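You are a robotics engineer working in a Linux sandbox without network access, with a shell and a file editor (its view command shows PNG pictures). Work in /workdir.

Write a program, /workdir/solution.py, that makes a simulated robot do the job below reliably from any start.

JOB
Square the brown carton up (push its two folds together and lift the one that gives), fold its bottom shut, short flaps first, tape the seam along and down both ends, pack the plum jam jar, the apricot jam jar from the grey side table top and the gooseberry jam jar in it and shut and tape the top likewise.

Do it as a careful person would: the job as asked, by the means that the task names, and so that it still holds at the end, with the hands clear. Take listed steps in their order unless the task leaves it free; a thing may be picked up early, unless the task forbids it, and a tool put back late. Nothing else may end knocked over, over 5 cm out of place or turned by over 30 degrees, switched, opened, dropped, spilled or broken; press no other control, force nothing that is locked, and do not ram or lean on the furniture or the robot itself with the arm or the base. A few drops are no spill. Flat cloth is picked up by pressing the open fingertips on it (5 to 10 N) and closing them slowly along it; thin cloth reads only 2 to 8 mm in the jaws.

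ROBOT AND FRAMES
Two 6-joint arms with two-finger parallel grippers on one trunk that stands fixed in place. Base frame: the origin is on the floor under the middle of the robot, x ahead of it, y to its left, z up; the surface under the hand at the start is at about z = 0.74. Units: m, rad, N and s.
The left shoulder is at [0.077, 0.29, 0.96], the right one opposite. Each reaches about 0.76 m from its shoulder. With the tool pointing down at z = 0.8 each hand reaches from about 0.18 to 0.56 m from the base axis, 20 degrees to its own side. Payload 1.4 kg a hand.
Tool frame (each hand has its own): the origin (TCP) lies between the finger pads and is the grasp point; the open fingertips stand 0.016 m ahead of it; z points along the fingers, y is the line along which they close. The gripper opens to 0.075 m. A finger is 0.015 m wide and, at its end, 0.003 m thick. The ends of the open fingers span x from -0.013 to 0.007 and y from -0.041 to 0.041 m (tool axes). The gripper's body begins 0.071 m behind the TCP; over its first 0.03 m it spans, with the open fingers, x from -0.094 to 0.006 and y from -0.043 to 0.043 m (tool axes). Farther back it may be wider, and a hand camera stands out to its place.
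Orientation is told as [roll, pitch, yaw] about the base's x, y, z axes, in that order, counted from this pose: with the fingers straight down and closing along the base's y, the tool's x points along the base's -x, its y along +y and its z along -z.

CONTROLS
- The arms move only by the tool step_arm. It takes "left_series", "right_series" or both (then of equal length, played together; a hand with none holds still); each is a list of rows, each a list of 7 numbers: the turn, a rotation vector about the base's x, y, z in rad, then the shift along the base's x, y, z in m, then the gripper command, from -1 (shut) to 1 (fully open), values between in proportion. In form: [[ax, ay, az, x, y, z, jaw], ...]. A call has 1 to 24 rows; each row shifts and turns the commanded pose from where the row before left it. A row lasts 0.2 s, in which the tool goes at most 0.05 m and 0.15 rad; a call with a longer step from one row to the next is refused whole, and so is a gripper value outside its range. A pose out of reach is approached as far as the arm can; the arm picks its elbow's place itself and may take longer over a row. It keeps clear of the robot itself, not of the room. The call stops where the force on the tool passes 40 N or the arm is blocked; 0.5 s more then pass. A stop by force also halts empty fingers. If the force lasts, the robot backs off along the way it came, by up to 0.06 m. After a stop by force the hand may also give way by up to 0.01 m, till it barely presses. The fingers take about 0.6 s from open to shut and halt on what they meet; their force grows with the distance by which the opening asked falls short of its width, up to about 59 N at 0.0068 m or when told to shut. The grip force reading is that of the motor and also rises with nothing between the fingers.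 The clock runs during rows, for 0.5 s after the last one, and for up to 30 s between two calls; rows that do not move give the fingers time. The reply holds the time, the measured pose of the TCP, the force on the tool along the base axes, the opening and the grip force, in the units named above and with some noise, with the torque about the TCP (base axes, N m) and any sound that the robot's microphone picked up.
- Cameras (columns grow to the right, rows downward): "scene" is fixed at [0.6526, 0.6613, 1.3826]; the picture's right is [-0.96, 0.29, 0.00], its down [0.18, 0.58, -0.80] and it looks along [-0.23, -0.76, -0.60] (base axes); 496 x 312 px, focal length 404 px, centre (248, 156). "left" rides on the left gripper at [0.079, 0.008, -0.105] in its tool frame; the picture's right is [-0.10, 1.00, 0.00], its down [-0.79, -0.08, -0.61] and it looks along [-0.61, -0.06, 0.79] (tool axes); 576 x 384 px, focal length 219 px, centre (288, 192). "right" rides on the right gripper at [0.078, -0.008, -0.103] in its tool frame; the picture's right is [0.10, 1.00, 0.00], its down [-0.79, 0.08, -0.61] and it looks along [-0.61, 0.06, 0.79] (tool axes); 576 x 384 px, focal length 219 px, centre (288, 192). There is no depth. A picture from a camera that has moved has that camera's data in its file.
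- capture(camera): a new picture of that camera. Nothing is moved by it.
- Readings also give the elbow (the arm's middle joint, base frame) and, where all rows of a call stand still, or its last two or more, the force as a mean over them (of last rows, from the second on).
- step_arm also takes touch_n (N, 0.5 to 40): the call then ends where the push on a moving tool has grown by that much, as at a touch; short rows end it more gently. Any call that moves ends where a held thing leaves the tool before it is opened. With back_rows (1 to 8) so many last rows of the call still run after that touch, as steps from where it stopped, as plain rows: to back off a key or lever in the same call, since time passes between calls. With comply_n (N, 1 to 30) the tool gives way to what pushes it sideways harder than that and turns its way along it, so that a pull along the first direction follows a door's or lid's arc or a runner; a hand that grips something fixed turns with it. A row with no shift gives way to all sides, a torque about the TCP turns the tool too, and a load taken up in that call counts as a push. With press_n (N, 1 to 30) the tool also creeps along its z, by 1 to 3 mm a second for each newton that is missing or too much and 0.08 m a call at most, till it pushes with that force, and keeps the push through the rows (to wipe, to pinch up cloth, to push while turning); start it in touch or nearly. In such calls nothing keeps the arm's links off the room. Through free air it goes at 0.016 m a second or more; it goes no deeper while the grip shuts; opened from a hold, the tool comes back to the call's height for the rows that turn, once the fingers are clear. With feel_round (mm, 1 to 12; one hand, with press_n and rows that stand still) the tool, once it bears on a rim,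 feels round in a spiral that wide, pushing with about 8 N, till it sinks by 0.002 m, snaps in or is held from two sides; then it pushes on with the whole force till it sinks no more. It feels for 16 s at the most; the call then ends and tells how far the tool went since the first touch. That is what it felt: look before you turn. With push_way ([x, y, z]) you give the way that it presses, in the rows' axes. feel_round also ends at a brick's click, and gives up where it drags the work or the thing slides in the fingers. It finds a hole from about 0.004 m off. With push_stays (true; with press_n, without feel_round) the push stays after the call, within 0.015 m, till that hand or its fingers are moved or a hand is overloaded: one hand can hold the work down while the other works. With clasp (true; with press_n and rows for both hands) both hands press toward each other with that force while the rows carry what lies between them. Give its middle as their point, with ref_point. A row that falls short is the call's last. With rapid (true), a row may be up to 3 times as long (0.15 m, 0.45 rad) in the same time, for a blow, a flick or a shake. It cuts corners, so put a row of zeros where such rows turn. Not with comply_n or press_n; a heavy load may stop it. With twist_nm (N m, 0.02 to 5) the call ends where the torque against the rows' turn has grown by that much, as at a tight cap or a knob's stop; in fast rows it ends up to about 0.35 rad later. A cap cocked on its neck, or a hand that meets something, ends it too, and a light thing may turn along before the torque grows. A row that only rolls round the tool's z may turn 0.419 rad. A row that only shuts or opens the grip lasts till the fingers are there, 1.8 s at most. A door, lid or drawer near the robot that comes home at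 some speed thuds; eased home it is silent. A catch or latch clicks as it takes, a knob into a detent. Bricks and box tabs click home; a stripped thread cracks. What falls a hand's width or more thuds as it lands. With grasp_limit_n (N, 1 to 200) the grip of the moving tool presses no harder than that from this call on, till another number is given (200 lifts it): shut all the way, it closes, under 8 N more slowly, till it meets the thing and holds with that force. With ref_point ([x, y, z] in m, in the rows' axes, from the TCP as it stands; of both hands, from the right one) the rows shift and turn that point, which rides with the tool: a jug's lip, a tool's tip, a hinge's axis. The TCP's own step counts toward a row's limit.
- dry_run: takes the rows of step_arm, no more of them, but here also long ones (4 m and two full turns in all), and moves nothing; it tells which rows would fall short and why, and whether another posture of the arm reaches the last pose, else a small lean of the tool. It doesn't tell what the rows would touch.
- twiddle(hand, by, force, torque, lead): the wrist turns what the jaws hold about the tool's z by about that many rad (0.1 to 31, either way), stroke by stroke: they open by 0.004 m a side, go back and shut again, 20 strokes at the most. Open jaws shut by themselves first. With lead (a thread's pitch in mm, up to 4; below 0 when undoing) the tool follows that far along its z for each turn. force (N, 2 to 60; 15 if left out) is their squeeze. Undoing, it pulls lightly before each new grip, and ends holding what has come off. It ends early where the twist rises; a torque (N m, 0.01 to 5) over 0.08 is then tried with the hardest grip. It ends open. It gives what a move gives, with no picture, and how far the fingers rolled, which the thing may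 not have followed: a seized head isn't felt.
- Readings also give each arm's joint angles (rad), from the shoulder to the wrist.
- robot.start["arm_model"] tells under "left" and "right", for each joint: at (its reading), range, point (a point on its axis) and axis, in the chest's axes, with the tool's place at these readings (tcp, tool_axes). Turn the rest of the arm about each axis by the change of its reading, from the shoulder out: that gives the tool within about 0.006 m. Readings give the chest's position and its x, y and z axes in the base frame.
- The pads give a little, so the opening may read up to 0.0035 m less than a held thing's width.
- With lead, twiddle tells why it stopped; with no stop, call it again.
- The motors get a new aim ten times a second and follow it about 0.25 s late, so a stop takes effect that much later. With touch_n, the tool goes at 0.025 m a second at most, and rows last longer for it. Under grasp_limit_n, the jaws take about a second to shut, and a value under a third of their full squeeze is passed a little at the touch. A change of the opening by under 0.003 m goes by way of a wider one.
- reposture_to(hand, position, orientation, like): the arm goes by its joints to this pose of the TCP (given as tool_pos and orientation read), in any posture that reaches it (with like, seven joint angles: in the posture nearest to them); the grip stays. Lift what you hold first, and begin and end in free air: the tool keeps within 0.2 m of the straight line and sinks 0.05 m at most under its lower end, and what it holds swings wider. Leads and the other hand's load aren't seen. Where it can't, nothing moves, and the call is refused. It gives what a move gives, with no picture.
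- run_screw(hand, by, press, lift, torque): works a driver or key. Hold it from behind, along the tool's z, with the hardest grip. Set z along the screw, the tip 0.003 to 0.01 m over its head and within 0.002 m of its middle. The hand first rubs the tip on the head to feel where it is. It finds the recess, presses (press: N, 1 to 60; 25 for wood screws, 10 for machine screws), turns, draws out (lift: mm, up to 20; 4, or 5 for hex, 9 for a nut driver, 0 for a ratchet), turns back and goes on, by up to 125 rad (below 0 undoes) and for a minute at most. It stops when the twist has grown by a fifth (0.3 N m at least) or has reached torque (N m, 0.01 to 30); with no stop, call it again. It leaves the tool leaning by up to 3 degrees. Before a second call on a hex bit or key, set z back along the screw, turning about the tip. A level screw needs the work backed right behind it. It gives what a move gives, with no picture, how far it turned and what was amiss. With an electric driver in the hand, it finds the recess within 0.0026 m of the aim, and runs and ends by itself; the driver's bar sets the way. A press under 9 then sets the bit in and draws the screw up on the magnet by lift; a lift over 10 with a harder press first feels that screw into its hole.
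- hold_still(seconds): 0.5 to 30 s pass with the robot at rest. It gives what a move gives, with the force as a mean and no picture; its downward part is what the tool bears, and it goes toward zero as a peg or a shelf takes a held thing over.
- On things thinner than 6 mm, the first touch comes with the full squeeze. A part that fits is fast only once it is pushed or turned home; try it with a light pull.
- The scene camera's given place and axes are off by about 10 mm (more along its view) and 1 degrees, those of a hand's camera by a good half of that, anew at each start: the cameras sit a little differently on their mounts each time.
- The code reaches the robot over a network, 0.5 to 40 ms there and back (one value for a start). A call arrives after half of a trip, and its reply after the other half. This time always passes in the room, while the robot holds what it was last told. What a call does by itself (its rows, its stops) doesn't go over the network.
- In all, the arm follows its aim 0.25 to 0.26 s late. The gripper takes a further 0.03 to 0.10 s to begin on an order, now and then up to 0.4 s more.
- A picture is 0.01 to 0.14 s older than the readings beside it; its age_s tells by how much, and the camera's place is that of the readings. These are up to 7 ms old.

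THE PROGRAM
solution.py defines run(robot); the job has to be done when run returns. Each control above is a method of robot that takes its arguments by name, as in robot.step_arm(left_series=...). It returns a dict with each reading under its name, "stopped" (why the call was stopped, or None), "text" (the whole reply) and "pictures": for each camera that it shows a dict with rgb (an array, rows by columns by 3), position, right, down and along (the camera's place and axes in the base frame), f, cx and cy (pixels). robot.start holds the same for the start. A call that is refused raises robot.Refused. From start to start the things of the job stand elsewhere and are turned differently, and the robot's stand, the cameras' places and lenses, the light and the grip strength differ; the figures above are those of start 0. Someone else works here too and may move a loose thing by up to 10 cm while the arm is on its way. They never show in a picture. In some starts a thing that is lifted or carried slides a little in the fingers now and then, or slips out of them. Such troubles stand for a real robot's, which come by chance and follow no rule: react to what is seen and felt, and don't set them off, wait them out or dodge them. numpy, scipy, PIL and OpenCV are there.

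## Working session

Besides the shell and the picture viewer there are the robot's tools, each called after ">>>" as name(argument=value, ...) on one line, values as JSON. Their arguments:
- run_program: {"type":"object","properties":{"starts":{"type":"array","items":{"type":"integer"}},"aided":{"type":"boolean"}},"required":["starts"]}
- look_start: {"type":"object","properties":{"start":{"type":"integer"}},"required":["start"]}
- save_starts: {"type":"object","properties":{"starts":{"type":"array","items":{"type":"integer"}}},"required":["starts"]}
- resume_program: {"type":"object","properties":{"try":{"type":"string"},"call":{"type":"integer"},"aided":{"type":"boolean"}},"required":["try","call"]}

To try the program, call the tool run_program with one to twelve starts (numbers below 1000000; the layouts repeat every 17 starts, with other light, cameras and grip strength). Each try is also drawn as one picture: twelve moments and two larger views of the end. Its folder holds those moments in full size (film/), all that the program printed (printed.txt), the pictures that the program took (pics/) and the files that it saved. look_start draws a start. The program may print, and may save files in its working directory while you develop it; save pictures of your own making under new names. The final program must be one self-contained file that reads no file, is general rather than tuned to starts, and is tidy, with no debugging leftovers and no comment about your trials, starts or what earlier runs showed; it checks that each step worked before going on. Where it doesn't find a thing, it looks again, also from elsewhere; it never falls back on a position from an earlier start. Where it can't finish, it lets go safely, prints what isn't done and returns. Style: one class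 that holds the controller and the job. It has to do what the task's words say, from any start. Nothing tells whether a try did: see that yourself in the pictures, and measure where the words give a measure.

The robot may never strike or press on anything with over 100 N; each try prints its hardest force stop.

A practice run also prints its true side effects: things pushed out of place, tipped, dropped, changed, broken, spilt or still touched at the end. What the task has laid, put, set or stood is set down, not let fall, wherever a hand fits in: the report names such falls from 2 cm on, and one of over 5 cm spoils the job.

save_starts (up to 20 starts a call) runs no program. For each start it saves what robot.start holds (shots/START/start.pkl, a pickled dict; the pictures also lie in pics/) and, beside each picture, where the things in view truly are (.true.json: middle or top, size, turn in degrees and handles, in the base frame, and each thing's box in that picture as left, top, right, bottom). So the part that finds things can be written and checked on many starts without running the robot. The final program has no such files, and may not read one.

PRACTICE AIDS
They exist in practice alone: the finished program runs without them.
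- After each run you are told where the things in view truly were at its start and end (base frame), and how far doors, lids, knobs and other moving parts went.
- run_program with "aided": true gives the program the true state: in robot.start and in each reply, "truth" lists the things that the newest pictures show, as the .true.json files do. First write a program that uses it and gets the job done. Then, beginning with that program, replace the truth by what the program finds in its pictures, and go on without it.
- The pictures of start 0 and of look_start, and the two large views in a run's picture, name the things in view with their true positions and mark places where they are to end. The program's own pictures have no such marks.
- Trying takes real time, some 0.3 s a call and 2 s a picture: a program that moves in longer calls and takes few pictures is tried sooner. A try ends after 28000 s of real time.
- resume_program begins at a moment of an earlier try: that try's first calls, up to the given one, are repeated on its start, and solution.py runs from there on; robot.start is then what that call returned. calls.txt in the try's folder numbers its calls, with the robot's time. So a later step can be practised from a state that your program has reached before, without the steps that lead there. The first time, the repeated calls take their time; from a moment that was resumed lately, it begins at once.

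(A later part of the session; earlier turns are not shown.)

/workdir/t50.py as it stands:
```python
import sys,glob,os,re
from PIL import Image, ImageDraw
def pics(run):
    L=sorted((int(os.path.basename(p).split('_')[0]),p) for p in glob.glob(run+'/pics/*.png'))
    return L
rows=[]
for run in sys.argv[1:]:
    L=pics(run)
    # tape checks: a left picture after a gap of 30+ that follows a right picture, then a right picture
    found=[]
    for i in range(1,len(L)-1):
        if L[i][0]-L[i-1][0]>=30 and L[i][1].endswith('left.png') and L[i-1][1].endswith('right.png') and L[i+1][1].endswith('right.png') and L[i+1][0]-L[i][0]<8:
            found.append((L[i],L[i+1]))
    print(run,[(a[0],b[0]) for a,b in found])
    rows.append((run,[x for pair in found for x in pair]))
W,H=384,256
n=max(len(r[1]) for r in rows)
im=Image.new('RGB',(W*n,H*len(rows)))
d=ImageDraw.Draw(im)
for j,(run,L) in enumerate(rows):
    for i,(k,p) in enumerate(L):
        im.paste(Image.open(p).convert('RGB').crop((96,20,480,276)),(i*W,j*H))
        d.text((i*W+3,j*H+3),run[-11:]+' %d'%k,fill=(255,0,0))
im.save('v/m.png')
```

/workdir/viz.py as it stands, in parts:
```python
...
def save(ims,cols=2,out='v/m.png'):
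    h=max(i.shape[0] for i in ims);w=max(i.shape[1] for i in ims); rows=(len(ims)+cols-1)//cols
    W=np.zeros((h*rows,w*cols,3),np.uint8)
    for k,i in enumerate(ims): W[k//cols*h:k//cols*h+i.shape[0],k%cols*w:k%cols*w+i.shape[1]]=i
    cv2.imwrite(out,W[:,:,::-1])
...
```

>>> run_program(starts=[85,86,87,90,91,94,95,97,98,99], aided=false)

```text
start 85: the program ran to its end; ended at 1290 s after 748 calls; force stops 0; side effects: none; picture: runs/093_start85/film.png
truly, at the start (base frame, m): brown carton middle [0.425, -0.12, 0.742], turned -135.0 degrees; plum jam jar middle [0.693, 0.174, 0.771], turned -81.0 degrees; brown carton inside top [0.395, -0.09, 0.813], turned -135.0 degrees; apricot jam jar middle [0.568, 0.063, 0.771], turned 64.0 degrees; gooseberry jam jar middle [0.657, -0.061, 0.771], turned 150.0 degrees; brown carton back bottom flap middle [0.267, -0.159, 0.751], turned to 0.0 degrees (shut 90.0, open 0.0); brown carton back wall middle [0.326, -0.218, 0.751], turned to 178.0 degrees (shut 90.0, open 0.0); brown carton right bottom flap middle [0.248, -0.183, 0.744], turned to -0.0 degrees (shut 90.0, open 0.0); brown carton front bottom flap middle [0.366, -0.06, 0.742], turned to 0.0 degrees (shut 90.0, open 0.0); brown carton left bottom flap middle [0.39, -0.042, 0.748], turned to 0.0 degrees (shut 90.0, open 0.0); brown carton back top flap middle [0.385, -0.278, 0.751], turned to 0.0 degrees (shut 90.0, open 0.0); brown carton left wall middle [0.446, -0.099, 0.748], turned to 2.0 degrees (shut 90.0, open 0.0); brown carton front top flap middle [0.484, -0.179, 0.742], turned to 0.0 degrees (shut 90.0, open 0.0); brown carton left top flap middle [0.503, -0.155, 0.748], turned to 0.0 degrees (shut 90.0, open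 0.0); red tape gun middle [0.247, -0.416, 0.769], turned -40.0 degrees; carton leaflet middle [0.632, -0.392, 0.873], turned -135.0 degrees
truly, at the end (base frame, m): brown carton middle [0.373, -0.144, 0.79], turned 130.0 degrees; red tape gun middle [0.272, -0.5, 0.769], turned 12.0 degrees; brown carton front top flap middle [0.4, -0.121, 0.838], turned to 90.3 degrees (shut 90.0, open 0.0); brown carton left top flap middle [0.467, -0.147, 0.833], turned to 92.4 degrees (shut 90.0, open 0.0); brown carton left wall middle [0.491, -0.173, 0.79], turned to 87.2 degrees (shut 90.0, open 0.0); carton leaflet middle [0.632, -0.392, 0.873], turned -135.0 degrees; brown carton back top flap middle [0.451, -0.069, 0.838], turned to 90.3 degrees (shut 90.0, open 0.0); brown carton right top flap middle [0.384, -0.044, 0.834], turned to 89.9 degrees (shut 90.0, open 0.0)
truly, parts that move: brown carton back bottom flap turns from 90 (shut) to 0 (open) degrees: 0 at the start, -5.4 to 90.4 on the way, 90 at the end; brown carton back wall turns from 90 (shut) to 0 (open) degrees: 178 at the start, 45 to 178 on the way, 92.8 at the end; brown carton right bottom flap turns from 90 (shut) to 0 (open) degrees: -0 at the start, -0 to 154.9 on the way, 89.7 at the end; brown carton front bottom flap turns from 90 (shut) to 0 (open) degrees: 0 at the start, -1.5 to 90.4 on the way, 90 at the end; brown carton left bottom flap turns from 90 (shut) to 0 (open) degrees: 0 at the start, 0 to 153.9 on the way, 89.8 at the end; brown carton back top flap turns from 90 (shut) to 0 (open) degrees: 0 at the start, -1 to 90.3 on the way, 90.3 at the end; brown carton left wall turns from 90 (shut) to 0 (open) degrees: 2 at the start, 2 to 135 on the way, 87.2 at the end; brown carton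 front top flap turns from 90 (shut) to 0 (open) degrees: 0 at the start, -1.1 to 90.4 on the way, 90.3 at the end
Done: the carton holds 3 jars and is taped at both ends.

start 86: the program ran to its end; ended at 1343 s after 779 calls; force stops 0; side effects: none; picture: runs/093_start86/film.png
truly, at the start (base frame, m): brown carton middle [0.44, -0.166, 0.742], turned -133.0 degrees; plum jam jar middle [0.668, -0.147, 0.771], turned -155.0 degrees; brown carton inside top [0.409, -0.138, 0.813], turned -133.0 degrees; apricot jam jar middle [0.592, -0.074, 0.771], turned -177.0 degrees; gooseberry jam jar middle [0.632, -0.249, 0.771], turned 168.0 degrees; brown carton back bottom flap middle [0.283, -0.212, 0.751], turned to 0.0 degrees (shut 90.0, open 0.0); brown carton back wall middle [0.344, -0.269, 0.751], turned to 178.0 degrees (shut 90.0, open 0.0); brown carton right bottom flap middle [0.265, -0.236, 0.744], turned to -0.0 degrees (shut 90.0, open 0.0); brown carton back top flap middle [0.406, -0.326, 0.751], turned to 0.0 degrees (shut 90.0, open 0.0); brown carton front bottom flap middle [0.378, -0.109, 0.742], turned to 0.0 degrees (shut 90.0, open 0.0); brown carton left bottom flap middle [0.402, -0.09, 0.748], turned to 0.0 degrees (shut 90.0, open 0.0); brown carton left wall middle [0.46, -0.144, 0.748], turned to 2.0 degrees (shut 90.0, open 0.0); brown carton front top flap middle [0.501, -0.224, 0.742], turned to 0.0 degrees (shut 90.0, open 0.0); brown carton left top flap middle [0.519, -0.199, 0.748], turned to 0.0 degrees (shut 90.0, open 0.0); red tape gun middle [0.233, -0.456, 0.769], turned -39.0 degrees; carton leaflet middle [0.632, -0.462, 0.873], turned -135.0 degrees
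truly, at the end (base frame, m): brown carton middle [0.395, -0.18, 0.79], turned 134.0 degrees; red tape gun middle [0.234, -0.52, 0.769], turned 2.0 degrees; brown carton front top flap middle [0.42, -0.155, 0.838], turned to 90.3 degrees (shut 90.0, open 0.0); brown carton left top flap middle [0.489, -0.176, 0.833], turned to 91.9 degrees (shut 90.0, open 0.0); brown carton left wall middle [0.515, -0.201, 0.79], turned to 87.2 degrees (shut 90.0, open 0.0); carton leaflet middle [0.632, -0.462, 0.873], turned -135.0 degrees; brown carton right top flap middle [0.399, -0.079, 0.834], turned to 89.9 degrees (shut 90.0, open 0.0); brown carton back top flap middle [0.468, -0.1, 0.838], turned to 90.3 degrees (shut 90.0, open 0.0); brown carton right wall middle [0.374, -0.054, 0.79], turned to 87.2 degrees (shut 90.0, open 0.0)
truly, parts that move: brown carton back bottom flap turns from 90 (shut) to 0 (open) degrees: 0 at the start, -5.1 to 90.4 on the way, 90 at the end; brown carton back wall turns from 90 (shut) to 0 (open) degrees: 178 at the start, 45 to 178 on the way, 92.8 at the end; brown carton right bottom flap turns from 90 (shut) to 0 (open) degrees: -0 at the start, -0 to 155.5 on the way, 89.7 at the end; brown carton back top flap turns from 90 (shut) to 0 (open) degrees: 0 at the start, -3.9 to 90.3 on the way, 90.3 at the end; brown carton front bottom flap turns from 90 (shut) to 0 (open) degrees: 0 at the start, -0.3 to 90.5 on the way, 90 at the end; brown carton left bottom flap turns from 90 (shut) to 0 (open) degrees: 0 at the start, 0 to 156 on the way, 91.7 at the end; brown carton left wall turns from 90 (shut) to 0 (open) degrees: 2 at the start, 2 to 135 on the way, 87.2 at the end; brown carton front top flap turns from 90 (shut) to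 0 (open) degrees: 0 at the start, -1.5 to 90.4 on the way, 90.3 at the end
Done: the carton holds 3 jars and is taped at both ends.

start 87: the program ran to its end; ended at 1381 s after 780 calls; force stops 0; side effects: none; picture: runs/093_start87/film.png
truly, at the start (base frame, m): brown carton middle [0.436, 0.111, 0.742], turned -103.0 degrees; plum jam jar middle [0.383, 0.275, 0.771], turned 109.0 degrees; brown carton inside top [0.395, 0.121, 0.813], turned -103.0 degrees; apricot jam jar middle [0.593, 0.385, 0.771], turned 123.0 degrees; gooseberry jam jar middle [0.34, 0.402, 0.771], turned 23.0 degrees; brown carton back bottom flap middle [0.323, -0.006, 0.751], turned to 0.0 degrees (shut 90.0, open 0.0); brown carton front bottom flap middle [0.355, 0.13, 0.742], turned to 0.0 degrees (shut 90.0, open 0.0); brown carton back wall middle [0.404, -0.025, 0.751], turned to 178.0 degrees (shut 90.0, open 0.0); brown carton left bottom flap middle [0.365, 0.158, 0.748], turned to 0.0 degrees (shut 90.0, open 0.0); brown carton left wall middle [0.443, 0.14, 0.748], turned to 2.0 degrees (shut 90.0, open 0.0); brown carton back top flap middle [0.486, -0.044, 0.751], turned to 0.0 degrees (shut 90.0, open 0.0); brown carton front top flap middle [0.518, 0.092, 0.742], turned to 0.0 degrees (shut 90.0, open 0.0); brown carton left top flap middle [0.521, 0.122, 0.748], turned to 0.0 degrees (shut 90.0, open 0.0); red tape gun middle [0.439, -0.239, 0.769], turned 8.0 degrees; carton leaflet middle [0.681, 0.099, 0.873], turned -85.0 degrees
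truly, at the end (base frame, m): brown carton middle [0.486, -0.037, 0.79], turned -46.0 degrees; brown carton back wall middle [0.388, -0.141, 0.79], turned to 92.8 degrees (shut 90.0, open 0.0); brown carton back top flap middle [0.413, -0.116, 0.838], turned to 90.1 degrees (shut 90.0, open 0.0); brown carton right top flap middle [0.482, -0.138, 0.833], turned to 92.4 degrees (shut 90.0, open 0.0); brown carton right wall middle [0.508, -0.162, 0.79], turned to 87.2 degrees (shut 90.0, open 0.0); red tape gun middle [0.58, -0.289, 0.769], turned 75.0 degrees; brown carton back bottom flap middle [0.413, -0.116, 0.742], turned to 90.0 degrees (shut 90.0, open 0.0); brown carton left top flap middle [0.392, -0.04, 0.834], turned to 90.0 degrees (shut 90.0, open 0.0); brown carton front top flap middle [0.46, -0.061, 0.838], turned to 90.3 degrees (shut 90.0, open 0.0)
truly, parts that move: brown carton back bottom flap turns from 90 (shut) to 0 (open) degrees: 0 at the start, -19.5 to 90.6 on the way, 90 at the end; brown carton front bottom flap turns from 90 (shut) to 0 (open) degrees: 0 at the start, -4.6 to 90.4 on the way, 90 at the end; brown carton back wall turns from 90 (shut) to 0 (open) degrees: 178 at the start, 47.2 to 178 on the way, 92.8 at the end; brown carton left bottom flap turns from 90 (shut) to 0 (open) degrees: 0 at the start, -0.1 to 154.1 on the way, 89.7 at the end; brown carton left wall turns from 90 (shut) to 0 (open) degrees: 2 at the start, 2 to 132.8 on the way, 87.2 at the end; brown carton back top flap turns from 90 (shut) to 0 (open) degrees: 0 at the start, -1.6 to 90.4 on the way, 90.1 at the end; brown carton front top flap turns from 90 (shut) to 0 (open) degrees: 0 at the start, -3.9 to 90.3 on the way, 90.3 at the end; brown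 carton left top flap turns from 90 (shut) to 0 (open) degrees: 0 at the start, 0 to 105.6 on the way, 90 at the end
Done: the carton holds 3 jars and is taped at both ends.

start 90: the program ran to its end; ended at 1456 s after 800 calls; force stops 0; side effects: none; picture: runs/093_start90/film.png
truly, at the start (base frame, m): brown carton middle [0.315, -0.321, 0.742], turned -133.0 degrees; plum jam jar middle [0.542, -0.253, 0.771], turned -81.0 degrees; brown carton inside top [0.284, -0.292, 0.813], turned -133.0 degrees; apricot jam jar middle [0.47, -0.18, 0.771], turned -118.0 degrees; gooseberry jam jar middle [0.606, -0.074, 0.771], turned -56.0 degrees; brown carton back top flap middle [0.28, -0.481, 0.751], turned to 0.0 degrees (shut 90.0, open 0.0); brown carton back wall middle [0.219, -0.423, 0.751], turned to 178.0 degrees (shut 90.0, open 0.0); brown carton front top flap middle [0.376, -0.379, 0.742], turned to 0.0 degrees (shut 90.0, open 0.0); brown carton left top flap middle [0.393, -0.354, 0.748], turned to 0.0 degrees (shut 90.0, open 0.0); brown carton left wall middle [0.335, -0.299, 0.748], turned to 2.0 degrees (shut 90.0, open 0.0); carton leaflet middle [0.508, -0.559, 0.873], turned -134.0 degrees; brown carton back bottom flap middle [0.158, -0.366, 0.751], turned to 0.0 degrees (shut 90.0, open 0.0); brown carton front bottom flap middle [0.254, -0.264, 0.742], turned to 0.0 degrees (shut 90.0, open 0.0); brown carton left bottom flap middle [0.277, -0.245, 0.748], turned to 0.0 degrees (shut 90.0, open 0.0); red tape gun middle [0.11, -0.567, 0.769], turned -39.0 degrees; light switch rocker middle [0.554, -0.695, 1.193], turned to 7.0 degrees (shut -7.0, open 7.0)
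truly, at the end (base frame, m): brown carton middle [0.378, -0.191, 0.79], turned 129.0 degrees; dish cloth middle [0.558, 0.388, 0.915], its own corners [[0.519, 0.394, 0.901], [0.519, 0.32, 0.903], [0.66, 0.344, 0.901], [0.527, 0.514, 0.901]], 39% lying open; red tape gun middle [0.138, -0.649, 0.769], turned -10.0 degrees; carton leaflet middle [0.508, -0.559, 0.873], turned -134.0 degrees; brown carton front top flap middle [0.406, -0.169, 0.838], turned to 90.2 degrees (shut 90.0, open 0.0); brown carton right top flap middle [0.392, -0.091, 0.834], turned to 89.9 degrees (shut 90.0, open 0.0); brown carton back top flap middle [0.458, -0.119, 0.838], turned to 89.9 degrees (shut 90.0, open 0.0); kettle switch middle [0.687, 0.492, 0.938], turned to 0.0 degrees (shut 0.0, open 14.0); brown carton right wall middle [0.368, -0.064, 0.79], turned to 87.2 degrees (shut 90.0, open 0.0); light switch rocker middle [0.554, -0.695, 1.193], turned to 7.0 degrees (shut -7.0, open 7.0)
truly, parts that move: brown carton back top flap turns from 90 (shut) to 0 (open) degrees: 0 at the start, -2.8 to 89.9 on the way, 89.9 at the end; brown carton back wall turns from 90 (shut) to 0 (open) degrees: 178 at the start, 47.2 to 178 on the way, 92.8 at the end; brown carton front top flap turns from 90 (shut) to 0 (open) degrees: 0 at the start, 0 to 90.4 on the way, 90.2 at the end; brown carton left top flap turns from 90 (shut) to 0 (open) degrees: 0 at the start, 0 to 157.4 on the way, 91.7 at the end; brown carton left wall turns from 90 (shut) to 0 (open) degrees: 2 at the start, 2 to 132.8 on the way, 87.2 at the end; brown carton back bottom flap turns from 90 (shut) to 0 (open) degrees: 0 at the start, -4.8 to 90.4 on the way, 90 at the end; brown carton front bottom flap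 turns from 90 (shut) to 0 (open) degrees: 0 at the start, -2.1 to 90.4 on the way, 90 at the end; brown carton left bottom flap turns from 90 (shut) to 0 (open) degrees: 0 at the start, 0 to 153.4 on the way, 90.1 at the end
Trying again: the tape gun has slid in the fingers.
Trying again: the tape gun has slid in the fingers.
Done: the carton holds 3 jars and is taped at both ends.

start 91: the program ran to its end; ended at 350 s after 226 calls; force stops 0; side effects: none; picture: runs/093_start91/film.png
truly, at the start (base frame, m): brown carton middle [0.257, -0.168, 0.742], turned -133.0 degrees; plum jam jar middle [0.366, -0.002, 0.771], turned -140.0 degrees; brown carton inside top [0.226, -0.139, 0.813], turned -133.0 degrees; apricot jam jar middle [0.605, -0.09, 0.771], turned -138.0 degrees; gooseberry jam jar middle [0.486, -0.129, 0.771], turned 179.0 degrees; brown carton left bottom flap middle [0.219, -0.091, 0.748], turned to 0.0 degrees (shut 90.0, open 0.0); brown carton left top flap middle [0.336, -0.2, 0.748], turned to 0.0 degrees (shut 90.0, open 0.0); brown carton front top flap middle [0.319, -0.225, 0.742], turned to 0.0 degrees (shut 90.0, open 0.0); brown carton front bottom flap middle [0.196, -0.111, 0.742], turned to 0.0 degrees (shut 90.0, open 0.0); brown carton back top flap middle [0.223, -0.327, 0.751], turned to 0.0 degrees (shut 90.0, open 0.0); brown carton left wall middle [0.278, -0.146, 0.748], turned to 2.0 degrees (shut 90.0, open 0.0); carton leaflet middle [0.445, -0.421, 0.873], turned -133.0 degrees; brown carton back wall middle [0.162, -0.27, 0.751], turned to 178.0 degrees (shut 90.0, open 0.0); brown carton back bottom flap middle [0.101, -0.213, 0.751], turned to 0.0 degrees (shut 90.0, open 0.0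); red tape gun middle [0.116, -0.524, 0.769], turned -40.0 degrees; light switch rocker middle [0.519, -0.589, 1.193], turned to 7.0 degrees (shut -7.0, open 7.0)
truly, at the end (base frame, m): brown carton middle [0.257, -0.168, 0.742], turned -133.0 degrees; plum jam jar middle [0.366, -0.002, 0.771], turned -140.0 degrees; brown carton inside top [0.226, -0.139, 0.813], turned -133.0 degrees; apricot jam jar middle [0.669, -0.053, 0.771], turned -154.0 degrees; gooseberry jam jar middle [0.486, -0.129, 0.771], turned 179.0 degrees; carton leaflet middle [0.445, -0.421, 0.873], turned -133.0 degrees; brown carton back top flap middle [0.223, -0.327, 0.751], turned to 0.0 degrees (shut 90.0, open 0.0); dish cloth middle [0.522, 0.494, 0.915], its own corners [[0.483, 0.5, 0.901], [0.484, 0.426, 0.903], [0.625, 0.45, 0.901], [0.492, 0.62, 0.901]], 39% lying open; red tape gun middle [0.117, -0.544, 0.769], turned -16.0 degrees; brown carton back wall middle [0.162, -0.27, 0.751], turned to 178.0 degrees (shut 90.0, open 0.0); brown carton front top flap middle [0.319, -0.225, 0.742], turned to 0.0 degrees (shut 90.0, open 0.0); brown carton left top flap middle [0.336, -0.2, 0.748], turned to 0.0 degrees (shut 90.0, open 0.0); brown carton back bottom flap middle [0.101, -0.213, 0.751], turned to 0.0 degrees (shut 90.0, open 0.0); brown carton left wall middle [0.278, -0.146, 0.748], turned to 2.0 degrees (shut 90.0, open 0.0); light switch rocker middle [0.519, -0.589, 1.193], turned to 7.0 degrees (shut -7.0, open 7.0); brown carton front bottom flap middle [0.196, -0.111, 0.742], turned to 0.0 degrees (shut 90.0, open 0.0)
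truly, parts that move: brown carton left bottom flap turns from 90 (shut) to 0 (open) degrees: 0 at the start, 0 to 0 on the way, 0 at the end; brown carton left top flap turns from 90 (shut) to 0 (open) degrees: 0 at the start, 0 to 0 on the way, 0 at the end; brown carton front top flap turns from 90 (shut) to 0 (open) degrees: 0 at the start, 0 to 0 on the way, 0 at the end; brown carton front bottom flap turns from 90 (shut) to 0 (open) degrees: 0 at the start, 0 to 0 on the way, 0 at the end; brown carton back top flap turns from 90 (shut) to 0 (open) degrees: 0 at the start, 0 to 0 on the way, 0 at the end; brown carton left wall turns from 90 (shut) to 0 (open) degrees: 2 at the start, 2 to 2 on the way, 2 at the end; brown carton back wall turns from 90 (shut) to 0 (open) degrees: 178 at the start, 178 to 178 on the way, 178 at the end; brown carton back bottom flap turns from 90 (shut) to 0 (open) degrees: 0 at the start, 0 to 0 on the way, 0 at the end
Trying again: the jars could not be cleared away.
Trying again: the jars could not be cleared away.
Trying again: the jars could not be cleared away.
Trying again: the jars could not be cleared away.
Trying again: the jars could not be cleared away.
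Stopped: the jars could not be cleared away. Not done: squaring the carton, standing it bottom up, shutting and taping the bottom, turning the carton over, packing the plum jam jar, packing the apricot jam jar, packing the gooseberry jam jar, looking at the packed carton, shutting and taping the top.

start 94: the program ran to its end; ended at 328 s after 178 calls; force stops 0; side effects: none; picture: runs/093_start94/film.png
truly, at the start (base frame, m): brown carton middle [0.463, -0.194, 0.742], turned -135.0 degrees; plum jam jar middle [0.6, -0.095, 0.771], turned 144.0 degrees; brown carton inside top [0.433, -0.165, 0.813], turned -135.0 degrees; apricot jam jar middle [0.771, -0.179, 0.771], turned 136.0 degrees; gooseberry jam jar middle [0.723, -0.094, 0.771], turned -141.0 degrees; brown carton back bottom flap middle [0.305, -0.234, 0.751], turned to 0.0 degrees (shut 90.0, open 0.0); brown carton right bottom flap middle [0.286, -0.258, 0.744], turned to -0.0 degrees (shut 90.0, open 0.0); brown carton back wall middle [0.364, -0.293, 0.751], turned to 178.0 degrees (shut 90.0, open 0.0); brown carton front bottom flap middle [0.404, -0.135, 0.742], turned to 0.0 degrees (shut 90.0, open 0.0); brown carton left bottom flap middle [0.428, -0.117, 0.748], turned to 0.0 degrees (shut 90.0, open 0.0); brown carton left wall middle [0.484, -0.173, 0.748], turned to 2.0 degrees (shut 90.0, open 0.0); brown carton back top flap middle [0.424, -0.353, 0.751], turned to 0.0 degrees (shut 90.0, open 0.0); brown carton front top flap middle [0.522, -0.254, 0.742], turned to 0.0 degrees (shut 90.0, open 0.0); brown carton left top flap middle [0.541, -0.23, 0.748], turned to 0.0 degrees (shut 90.0, open 0.0); red tape gun middle [0.272, -0.511, 0.769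], turned -39.0 degrees; carton leaflet middle [0.632, -0.462, 0.873], turned -135.0 degrees
truly, at the end (base frame, m): brown carton middle [0.463, -0.194, 0.742], turned -135.0 degrees; plum jam jar middle [0.6, -0.095, 0.771], turned 144.0 degrees; brown carton inside top [0.433, -0.165, 0.813], turned -135.0 degrees; apricot jam jar middle [0.771, -0.179, 0.771], turned 136.0 degrees; gooseberry jam jar middle [0.723, -0.094, 0.771], turned -141.0 degrees; red tape gun middle [0.272, -0.511, 0.769], turned -39.0 degrees; brown carton right wall middle [0.343, -0.315, 0.744], turned to 2.0 degrees (shut 90.0, open 0.0); brown carton right top flap middle [0.399, -0.371, 0.744], turned to -0.0 degrees (shut 90.0, open 0.0); brown carton back wall middle [0.364, -0.293, 0.751], turned to 178.0 degrees (shut 90.0, open 0.0); brown carton back top flap middle [0.424, -0.353, 0.751], turned to 0.0 degrees (shut 90.0, open 0.0); brown carton right bottom flap middle [0.286, -0.258, 0.744], turned to -0.0 degrees (shut 90.0, open 0.0); brown carton back bottom flap middle [0.305, -0.234, 0.751], turned to 0.0 degrees (shut 90.0, open 0.0); brown carton front top flap middle [0.522, -0.254, 0.742], turned to 0.0 degrees (shut 90.0, open 0.0); carton leaflet middle [0.632, -0.462, 0.873], turned -135.0 degrees; brown carton front bottom flap middle [0.404, -0.135, 0.742], turned to 0.0 degrees (shut 90.0, open 0.0); brown carton left wall middle [0.484, -0.173, 0.748], turned to 2.0 degrees (shut 90.0, open 0.0)
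truly, parts that move: brown carton back bottom flap turns from 90 (shut) to 0 (open) degrees: 0 at the start, 0 to 0 on the way, 0 at the end; brown carton right bottom flap turns from 90 (shut) to 0 (open) degrees: -0 at the start, -0 to -0 on the way, -0 at the end; brown carton back wall turns from 90 (shut) to 0 (open) degrees: 178 at the start, 178 to 178 on the way, 178 at the end; brown carton front bottom flap turns from 90 (shut) to 0 (open) degrees: 0 at the start, 0 to 0 on the way, 0 at the end; brown carton left bottom flap turns from 90 (shut) to 0 (open) degrees: 0 at the start, 0 to 0 on the way, 0 at the end; brown carton left wall turns from 90 (shut) to 0 (open) degrees: 2 at the start, 2 to 2 on the way, 2 at the end; brown carton back top flap turns from 90 (shut) to 0 (open) degrees: 0 at the start, 0 to 0 on the way, 0 at the end; brown carton front top flap turns from 90 (shut) to 0 (open) degrees: 0 at the start, 0 to 0 on the way, 0 at the end
Trying again: the views of the flat carton do not agree.
Trying again: the views of the flat carton do not agree.
Stopped: the views of the flat carton do not agree. Not done: finding the things, turning the tape gun to hand, squaring the carton, standing it bottom up, shutting and taping the bottom, turning the carton over, packing the plum jam jar, packing the apricot jam jar, packing the gooseberry jam jar, looking at the packed carton, shutting and taping the top.

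start 95: the program ran to its end; ended at 1300 s after 739 calls; force stops 0; side effects: none; picture: runs/093_start95/film.png
truly, at the start (base frame, m): plum jam jar middle [0.648, -0.273, 0.771], turned 22.0 degrees; brown carton inside top [0.398, -0.271, 0.813], turned -135.0 degrees; apricot jam jar middle [0.618, -0.1, 0.771], turned 148.0 degrees; gooseberry jam jar middle [0.745, -0.19, 0.771], turned -95.0 degrees; brown carton back bottom flap middle [0.27, -0.34, 0.751], turned to 0.0 degrees (shut 90.0, open 0.0); brown carton back wall middle [0.329, -0.399, 0.751], turned to 178.0 degrees (shut 90.0, open 0.0); brown carton right bottom flap middle [0.251, -0.364, 0.744], turned to -0.0 degrees (shut 90.0, open 0.0); brown carton back top flap middle [0.388, -0.459, 0.751], turned to 0.0 degrees (shut 90.0, open 0.0); brown carton front bottom flap middle [0.369, -0.241, 0.742], turned to 0.0 degrees (shut 90.0, open 0.0); brown carton left bottom flap middle [0.393, -0.223, 0.748], turned to 0.0 degrees (shut 90.0, open 0.0); brown carton left wall middle [0.449, -0.279, 0.748], turned to 2.0 degrees (shut 90.0, open 0.0); brown carton front top flap middle [0.487, -0.36, 0.742], turned to 0.0 degrees (shut 90.0, open 0.0); brown carton left top flap middle [0.506, -0.336, 0.748], turned to 0.0 degrees (shut 90.0, open 0.0); red tape gun middle [0.237, -0.617, 0.769], turned -39.0 degrees; carton leaflet middle [0.597, -0.568, 0.873], turned -135.0 degrees
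truly, at the end (base frame, m): brown carton middle [0.512, -0.148, 0.79], turned -52.0 degrees; red tape gun middle [0.211, -0.643, 0.769], turned 4.0 degrees; brown carton back wall middle [0.403, -0.242, 0.79], turned to 92.8 degrees (shut 90.0, open 0.0); brown carton back top flap middle [0.431, -0.22, 0.838], turned to 90.2 degrees (shut 90.0, open 0.0); brown carton left top flap middle [0.418, -0.142, 0.834], turned to 90.0 degrees (shut 90.0, open 0.0); brown carton front top flap middle [0.484, -0.17, 0.838], turned to 90.3 degrees (shut 90.0, open 0.0); carton leaflet middle [0.597, -0.568, 0.873], turned -135.0 degrees; brown carton left wall middle [0.395, -0.115, 0.79], turned to 87.2 degrees (shut 90.0, open 0.0)
truly, parts that move: brown carton back bottom flap turns from 90 (shut) to 0 (open) degrees: 0 at the start, -6.6 to 90.5 on the way, 90 at the end; brown carton back wall turns from 90 (shut) to 0 (open) degrees: 178 at the start, 46.8 to 178 on the way, 92.8 at the end; brown carton right bottom flap turns from 90 (shut) to 0 (open) degrees: -0 at the start, -0 to 157 on the way, 89.9 at the end; brown carton back top flap turns from 90 (shut) to 0 (open) degrees: 0 at the start, -0.2 to 90.4 on the way, 90.2 at the end; brown carton front bottom flap turns from 90 (shut) to 0 (open) degrees: 0 at the start, -0.1 to 90.4 on the way, 90 at the end; brown carton left bottom flap turns from 90 (shut) to 0 (open) degrees: 0 at the start, -0.1 to 153.2 on the way, 89.7 at the end; brown carton left wall turns from 90 (shut) to 0 (open) degrees: 2 at the start, 2 to 133.2 on the way, 87.2 at the end; brown carton front top flap turns from 90 (shut) to 0 (open) degrees: 0 at the start, -2.1 to 90.4 on the way, 90.3 at the end
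Done: the carton holds 3 jars and is taped at both ends.

start 97: the program ran to its end; ended at 1442 s after 812 calls; force stops 0; side effects: none; picture: runs/093_start97/film.png
truly, at the start (base frame, m): brown carton middle [0.334, -0.172, 0.742], turned -148.0 degrees; plum jam jar middle [0.463, 0.022, 0.771], turned -134.0 degrees; brown carton inside top [0.312, -0.137, 0.813], turned -148.0 degrees; apricot jam jar middle [0.606, -0.069, 0.771], turned 139.0 degrees; gooseberry jam jar middle [0.46, -0.079, 0.771], turned -151.0 degrees; carton leaflet middle [0.529, -0.408, 0.873], turned -134.0 degrees; brown carton left top flap middle [0.402, -0.224, 0.748], turned to 0.0 degrees (shut 90.0, open 0.0); brown carton front top flap middle [0.379, -0.243, 0.742], turned to 0.0 degrees (shut 90.0, open 0.0); brown carton back top flap middle [0.261, -0.318, 0.751], turned to 0.0 degrees (shut 90.0, open 0.0); brown carton left bottom flap middle [0.317, -0.089, 0.748], turned to 0.0 degrees (shut 90.0, open 0.0); brown carton left wall middle [0.36, -0.156, 0.748], turned to 2.0 degrees (shut 90.0, open 0.0); brown carton front bottom flap middle [0.289, -0.102, 0.742], turned to 0.0 degrees (shut 90.0, open 0.0); brown carton back wall middle [0.216, -0.247, 0.751], turned to 178.0 degrees (shut 90.0, open 0.0); brown carton back bottom flap middle [0.171, -0.176, 0.751], turned to 0.0 degrees (shut 90.0, open 0.0); red tape gun middle [0.127, -0.445, 0.769], turned -39.0 degrees
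truly, at the end (base frame, m): brown carton middle [0.474, -0.032, 0.79], turned -47.0 degrees; red tape gun middle [0.147, -0.538, 0.769], turned -14.0 degrees; carton leaflet middle [0.529, -0.408, 0.873], turned -134.0 degrees; brown carton back wall middle [0.374, -0.135, 0.79], turned to 92.7 degrees (shut 90.0, open 0.0); brown carton back top flap middle [0.4, -0.111, 0.838], turned to 90.1 degrees (shut 90.0, open 0.0); brown carton right top flap middle [0.468, -0.133, 0.833], turned to 92.4 degrees (shut 90.0, open 0.0); brown carton right wall middle [0.494, -0.158, 0.79], turned to 87.3 degrees (shut 90.0, open 0.0); brown carton left top flap middle [0.379, -0.035, 0.834], turned to 89.9 degrees (shut 90.0, open 0.0); brown carton front top flap middle [0.448, -0.057, 0.838], turned to 90.3 degrees (shut 90.0, open 0.0)
truly, parts that move: brown carton left top flap turns from 90 (shut) to 0 (open) degrees: 0 at the start, -1.1 to 103 on the way, 89.9 at the end; brown carton front top flap turns from 90 (shut) to 0 (open) degrees: 0 at the start, -3.1 to 90.3 on the way, 90.3 at the end; brown carton back top flap turns from 90 (shut) to 0 (open) degrees: 0 at the start, -1.4 to 90.4 on the way, 90.1 at the end; brown carton left bottom flap turns from 90 (shut) to 0 (open) degrees: 0 at the start, 0 to 154.6 on the way, 89.7 at the end; brown carton left wall turns from 90 (shut) to 0 (open) degrees: 2 at the start, 2 to 134.5 on the way, 87.3 at the end; brown carton front bottom flap turns from 90 (shut) to 0 (open) degrees: 0 at the start, -0.1 to 90.4 on the way, 90 at the end; brown carton back wall turns from 90 (shut) to 0 (open) degrees: 178 at the start, 45.5 to 178 on the way, 92.7 at the end; brown carton back bottom flap turns from 90 (shut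) to 0 (open) degrees: 0 at the start, -6.9 to 90.5 on the way, 90 at the end
Trying again: the views of the flat carton do not agree.
Done: the carton holds 3 jars and is taped at both ends.

start 98: the program ran to its end; ended at 1307 s after 742 calls; force stops 0; side effects: none; picture: runs/093_start98/film.png
truly, at the start (base frame, m): plum jam jar middle [0.52, -0.158, 0.771], turned 118.0 degrees; brown carton inside top [0.393, -0.25, 0.813], turned -153.0 degrees; apricot jam jar middle [0.651, -0.068, 0.771], turned 84.0 degrees; gooseberry jam jar middle [0.761, -0.177, 0.771], turned 13.0 degrees; brown carton back bottom flap middle [0.249, -0.275, 0.751], turned to 0.0 degrees (shut 90.0, open 0.0); brown carton back wall middle [0.287, -0.35, 0.751], turned to 178.0 degrees (shut 90.0, open 0.0); brown carton right bottom flap middle [0.224, -0.292, 0.744], turned to -0.0 degrees (shut 90.0, open 0.0); brown carton front bottom flap middle [0.374, -0.212, 0.742], turned to 0.0 degrees (shut 90.0, open 0.0); brown carton back top flap middle [0.324, -0.425, 0.751], turned to 0.0 degrees (shut 90.0, open 0.0); brown carton left bottom flap middle [0.403, -0.202, 0.748], turned to 0.0 degrees (shut 90.0, open 0.0); brown carton left wall middle [0.439, -0.274, 0.748], turned to 2.0 degrees (shut 90.0, open 0.0); brown carton front top flap middle [0.449, -0.362, 0.742], turned to 0.0 degrees (shut 90.0, open 0.0); brown carton left top flap middle [0.474, -0.345, 0.748], turned to 0.0 degrees (shut 90.0, open 0.0); red tape gun middle [0.221, -0.568, 0.769], turned -31.0 degrees
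truly, at the end (base frame, m): brown carton middle [0.511, -0.132, 0.79], turned -51.0 degrees; red tape gun middle [0.19, -0.621, 0.769], turned -5.0 degrees; brown carton back wall middle [0.404, -0.228, 0.79], turned to 92.7 degrees (shut 90.0, open 0.0); brown carton back top flap middle [0.432, -0.205, 0.838], turned to 90.2 degrees (shut 90.0, open 0.0); brown carton right top flap middle [0.499, -0.232, 0.834], turned to 90.0 degrees (shut 90.0, open 0.0); brown carton right wall middle [0.522, -0.259, 0.79], turned to 87.3 degrees (shut 90.0, open 0.0); brown carton left top flap middle [0.417, -0.127, 0.834], turned to 89.9 degrees (shut 90.0, open 0.0); brown carton front top flap middle [0.484, -0.154, 0.838], turned to 90.3 degrees (shut 90.0, open 0.0); carton leaflet middle [0.597, -0.568, 0.873], turned -135.0 degrees; brown carton left wall middle [0.393, -0.101, 0.79], turned to 87.3 degrees (shut 90.0, open 0.0)
truly, parts that move: brown carton back bottom flap turns from 90 (shut) to 0 (open) degrees: 0 at the start, -6.8 to 90.5 on the way, 90 at the end; brown carton back wall turns from 90 (shut) to 0 (open) degrees: 178 at the start, 45.1 to 178 on the way, 92.7 at the end; brown carton right bottom flap turns from 90 (shut) to 0 (open) degrees: -0 at the start, -0 to 153.9 on the way, 90.6 at the end; brown carton front bottom flap turns from 90 (shut) to 0 (open) degrees: 0 at the start, -0.1 to 90.4 on the way, 90 at the end; brown carton back top flap turns from 90 (shut) to 0 (open) degrees: 0 at the start, -1.4 to 90.4 on the way, 90.2 at the end; brown carton left bottom flap turns from 90 (shut) to 0 (open) degrees: 0 at the start, 0 to 153.2 on the way, 89.7 at the end; brown carton left wall turns from 90 (shut) to 0 (open) degrees: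 2 at the start, 2 to 134.9 on the way, 87.3 at the end; brown carton front top flap turns from 90 (shut) to 0 (open) degrees: 0 at the start, -1.9 to 90.3 on the way, 90.3 at the end
Done: the carton holds 3 jars and is taped at both ends.

start 99: the program ran to its end; ended at 1261 s after 702 calls; force stops 0; side effects: none; picture: runs/093_start99/film.png
truly, at the start (base frame, m): brown carton middle [0.428, -0.23, 0.742], turned -135.0 degrees; plum jam jar middle [0.648, 0.025, 0.771], turned -31.0 degrees; brown carton inside top [0.398, -0.2, 0.813], turned -135.0 degrees; apricot jam jar middle [0.463, -0.077, 0.771], turned 134.0 degrees; gooseberry jam jar middle [0.737, -0.074, 0.771], turned -44.0 degrees; brown carton back bottom flap middle [0.27, -0.269, 0.751], turned to 0.0 degrees (shut 90.0, open 0.0); brown carton back wall middle [0.329, -0.329, 0.751], turned to 178.0 degrees (shut 90.0, open 0.0); brown carton right bottom flap middle [0.251, -0.294, 0.744], turned to -0.0 degrees (shut 90.0, open 0.0); brown carton front bottom flap middle [0.369, -0.171, 0.742], turned to 0.0 degrees (shut 90.0, open 0.0); brown carton left bottom flap middle [0.393, -0.152, 0.748], turned to 0.0 degrees (shut 90.0, open 0.0); brown carton left wall middle [0.449, -0.209, 0.748], turned to 2.0 degrees (shut 90.0, open 0.0); brown carton back top flap middle [0.388, -0.388, 0.751], turned to 0.0 degrees (shut 90.0, open 0.0); brown carton front top flap middle [0.487, -0.289, 0.742], turned to 0.0 degrees (shut 90.0, open 0.0); brown carton left top flap middle [0.506, -0.265, 0.748], turned to 0.0 degrees (shut 90.0, open 0.0); red tape gun middle [0.237, -0.546, 0.769], turned -39.0 degrees; carton leaflet middle [0.597, -0.498,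 0.873], turned -135.0 degrees
truly, at the end (base frame, m): brown carton middle [0.396, -0.188, 0.79], turned 132.0 degrees; red tape gun middle [0.205, -0.579, 0.769], turned 3.0 degrees; brown carton front top flap middle [0.422, -0.164, 0.838], turned to 90.2 degrees (shut 90.0, open 0.0); brown carton left top flap middle [0.49, -0.187, 0.834], turned to 90.6 degrees (shut 90.0, open 0.0); carton leaflet middle [0.597, -0.498, 0.873], turned -135.0 degrees; brown carton left wall middle [0.515, -0.212, 0.79], turned to 87.3 degrees (shut 90.0, open 0.0); brown carton right top flap middle [0.403, -0.087, 0.834], turned to 89.9 degrees (shut 90.0, open 0.0); brown carton back top flap middle [0.471, -0.11, 0.838], turned to 90.3 degrees (shut 90.0, open 0.0); brown carton right wall middle [0.378, -0.062, 0.79], turned to 87.3 degrees (shut 90.0, open 0.0); brown carton back wall middle [0.497, -0.086, 0.79], turned to 92.7 degrees (shut 90.0, open 0.0)
truly, parts that move: brown carton back bottom flap turns from 90 (shut) to 0 (open) degrees: 0 at the start, -1.4 to 90.4 on the way, 90 at the end; brown carton back wall turns from 90 (shut) to 0 (open) degrees: 178 at the start, 45 to 178 on the way, 92.7 at the end; brown carton right bottom flap turns from 90 (shut) to 0 (open) degrees: -0 at the start, -0 to 152.2 on the way, 89.7 at the end; brown carton front bottom flap turns from 90 (shut) to 0 (open) degrees: 0 at the start, -0.1 to 90.5 on the way, 90 at the end; brown carton left bottom flap turns from 90 (shut) to 0 (open) degrees: 0 at the start, 0 to 153.4 on the way, 90.2 at the end; brown carton left wall turns from 90 (shut) to 0 (open) degrees: 2 at the start, 2 to 135 on the way, 87.3 at the end; brown carton back top flap turns from 90 (shut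) to 0 (open) degrees: 0 at the start, -4.2 to 90.3 on the way, 90.3 at the end; brown carton front top flap turns from 90 (shut) to 0 (open) degrees: 0 at the start, -1.6 to 90.4 on the way, 90.2 at the end
Done: the carton holds 3 jars and is taped at both ends.
```

```bash
cd /workdir && cmp solution.py bak/solution_093.py && echo same && python t50.py runs/093_start{85,86,87,90,95,97,98,99} && python -c "
from PIL import Image
i=Image.open('v/m.png'); i.resize((i.width*3//4,i.height*3//4)).save('v/a.png')"
```

```text
same
runs/093_start85 [(438, 441), (799, 802)]
runs/093_start86 [(442, 445), (826, 829)]
runs/093_start87 [(469, 472), (835, 838)]
runs/093_start90 [(505, 508), (853, 856)]
runs/093_start95 [(444, 448), (789, 792)]
runs/093_start97 [(535, 538), (864, 867)]
runs/093_start98 [(433, 437), (795, 798)]
runs/093_start99 [(396, 399), (752, 755)]
```

View /workdir/v/a.png

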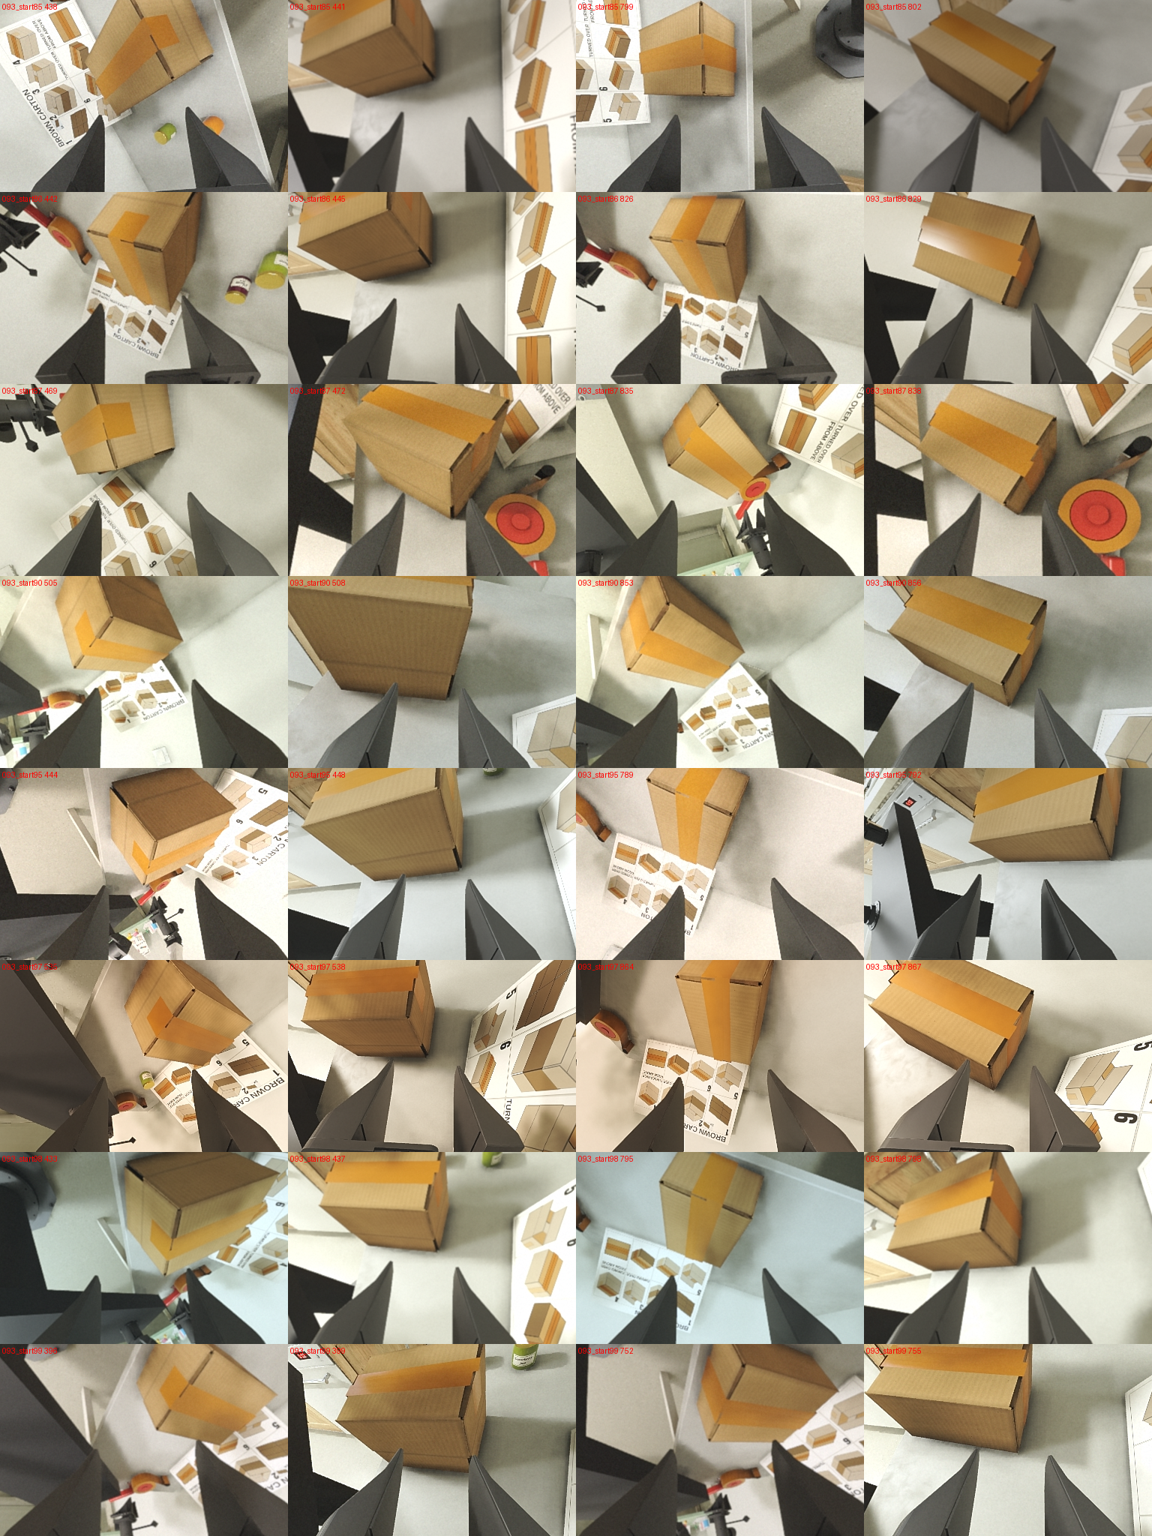

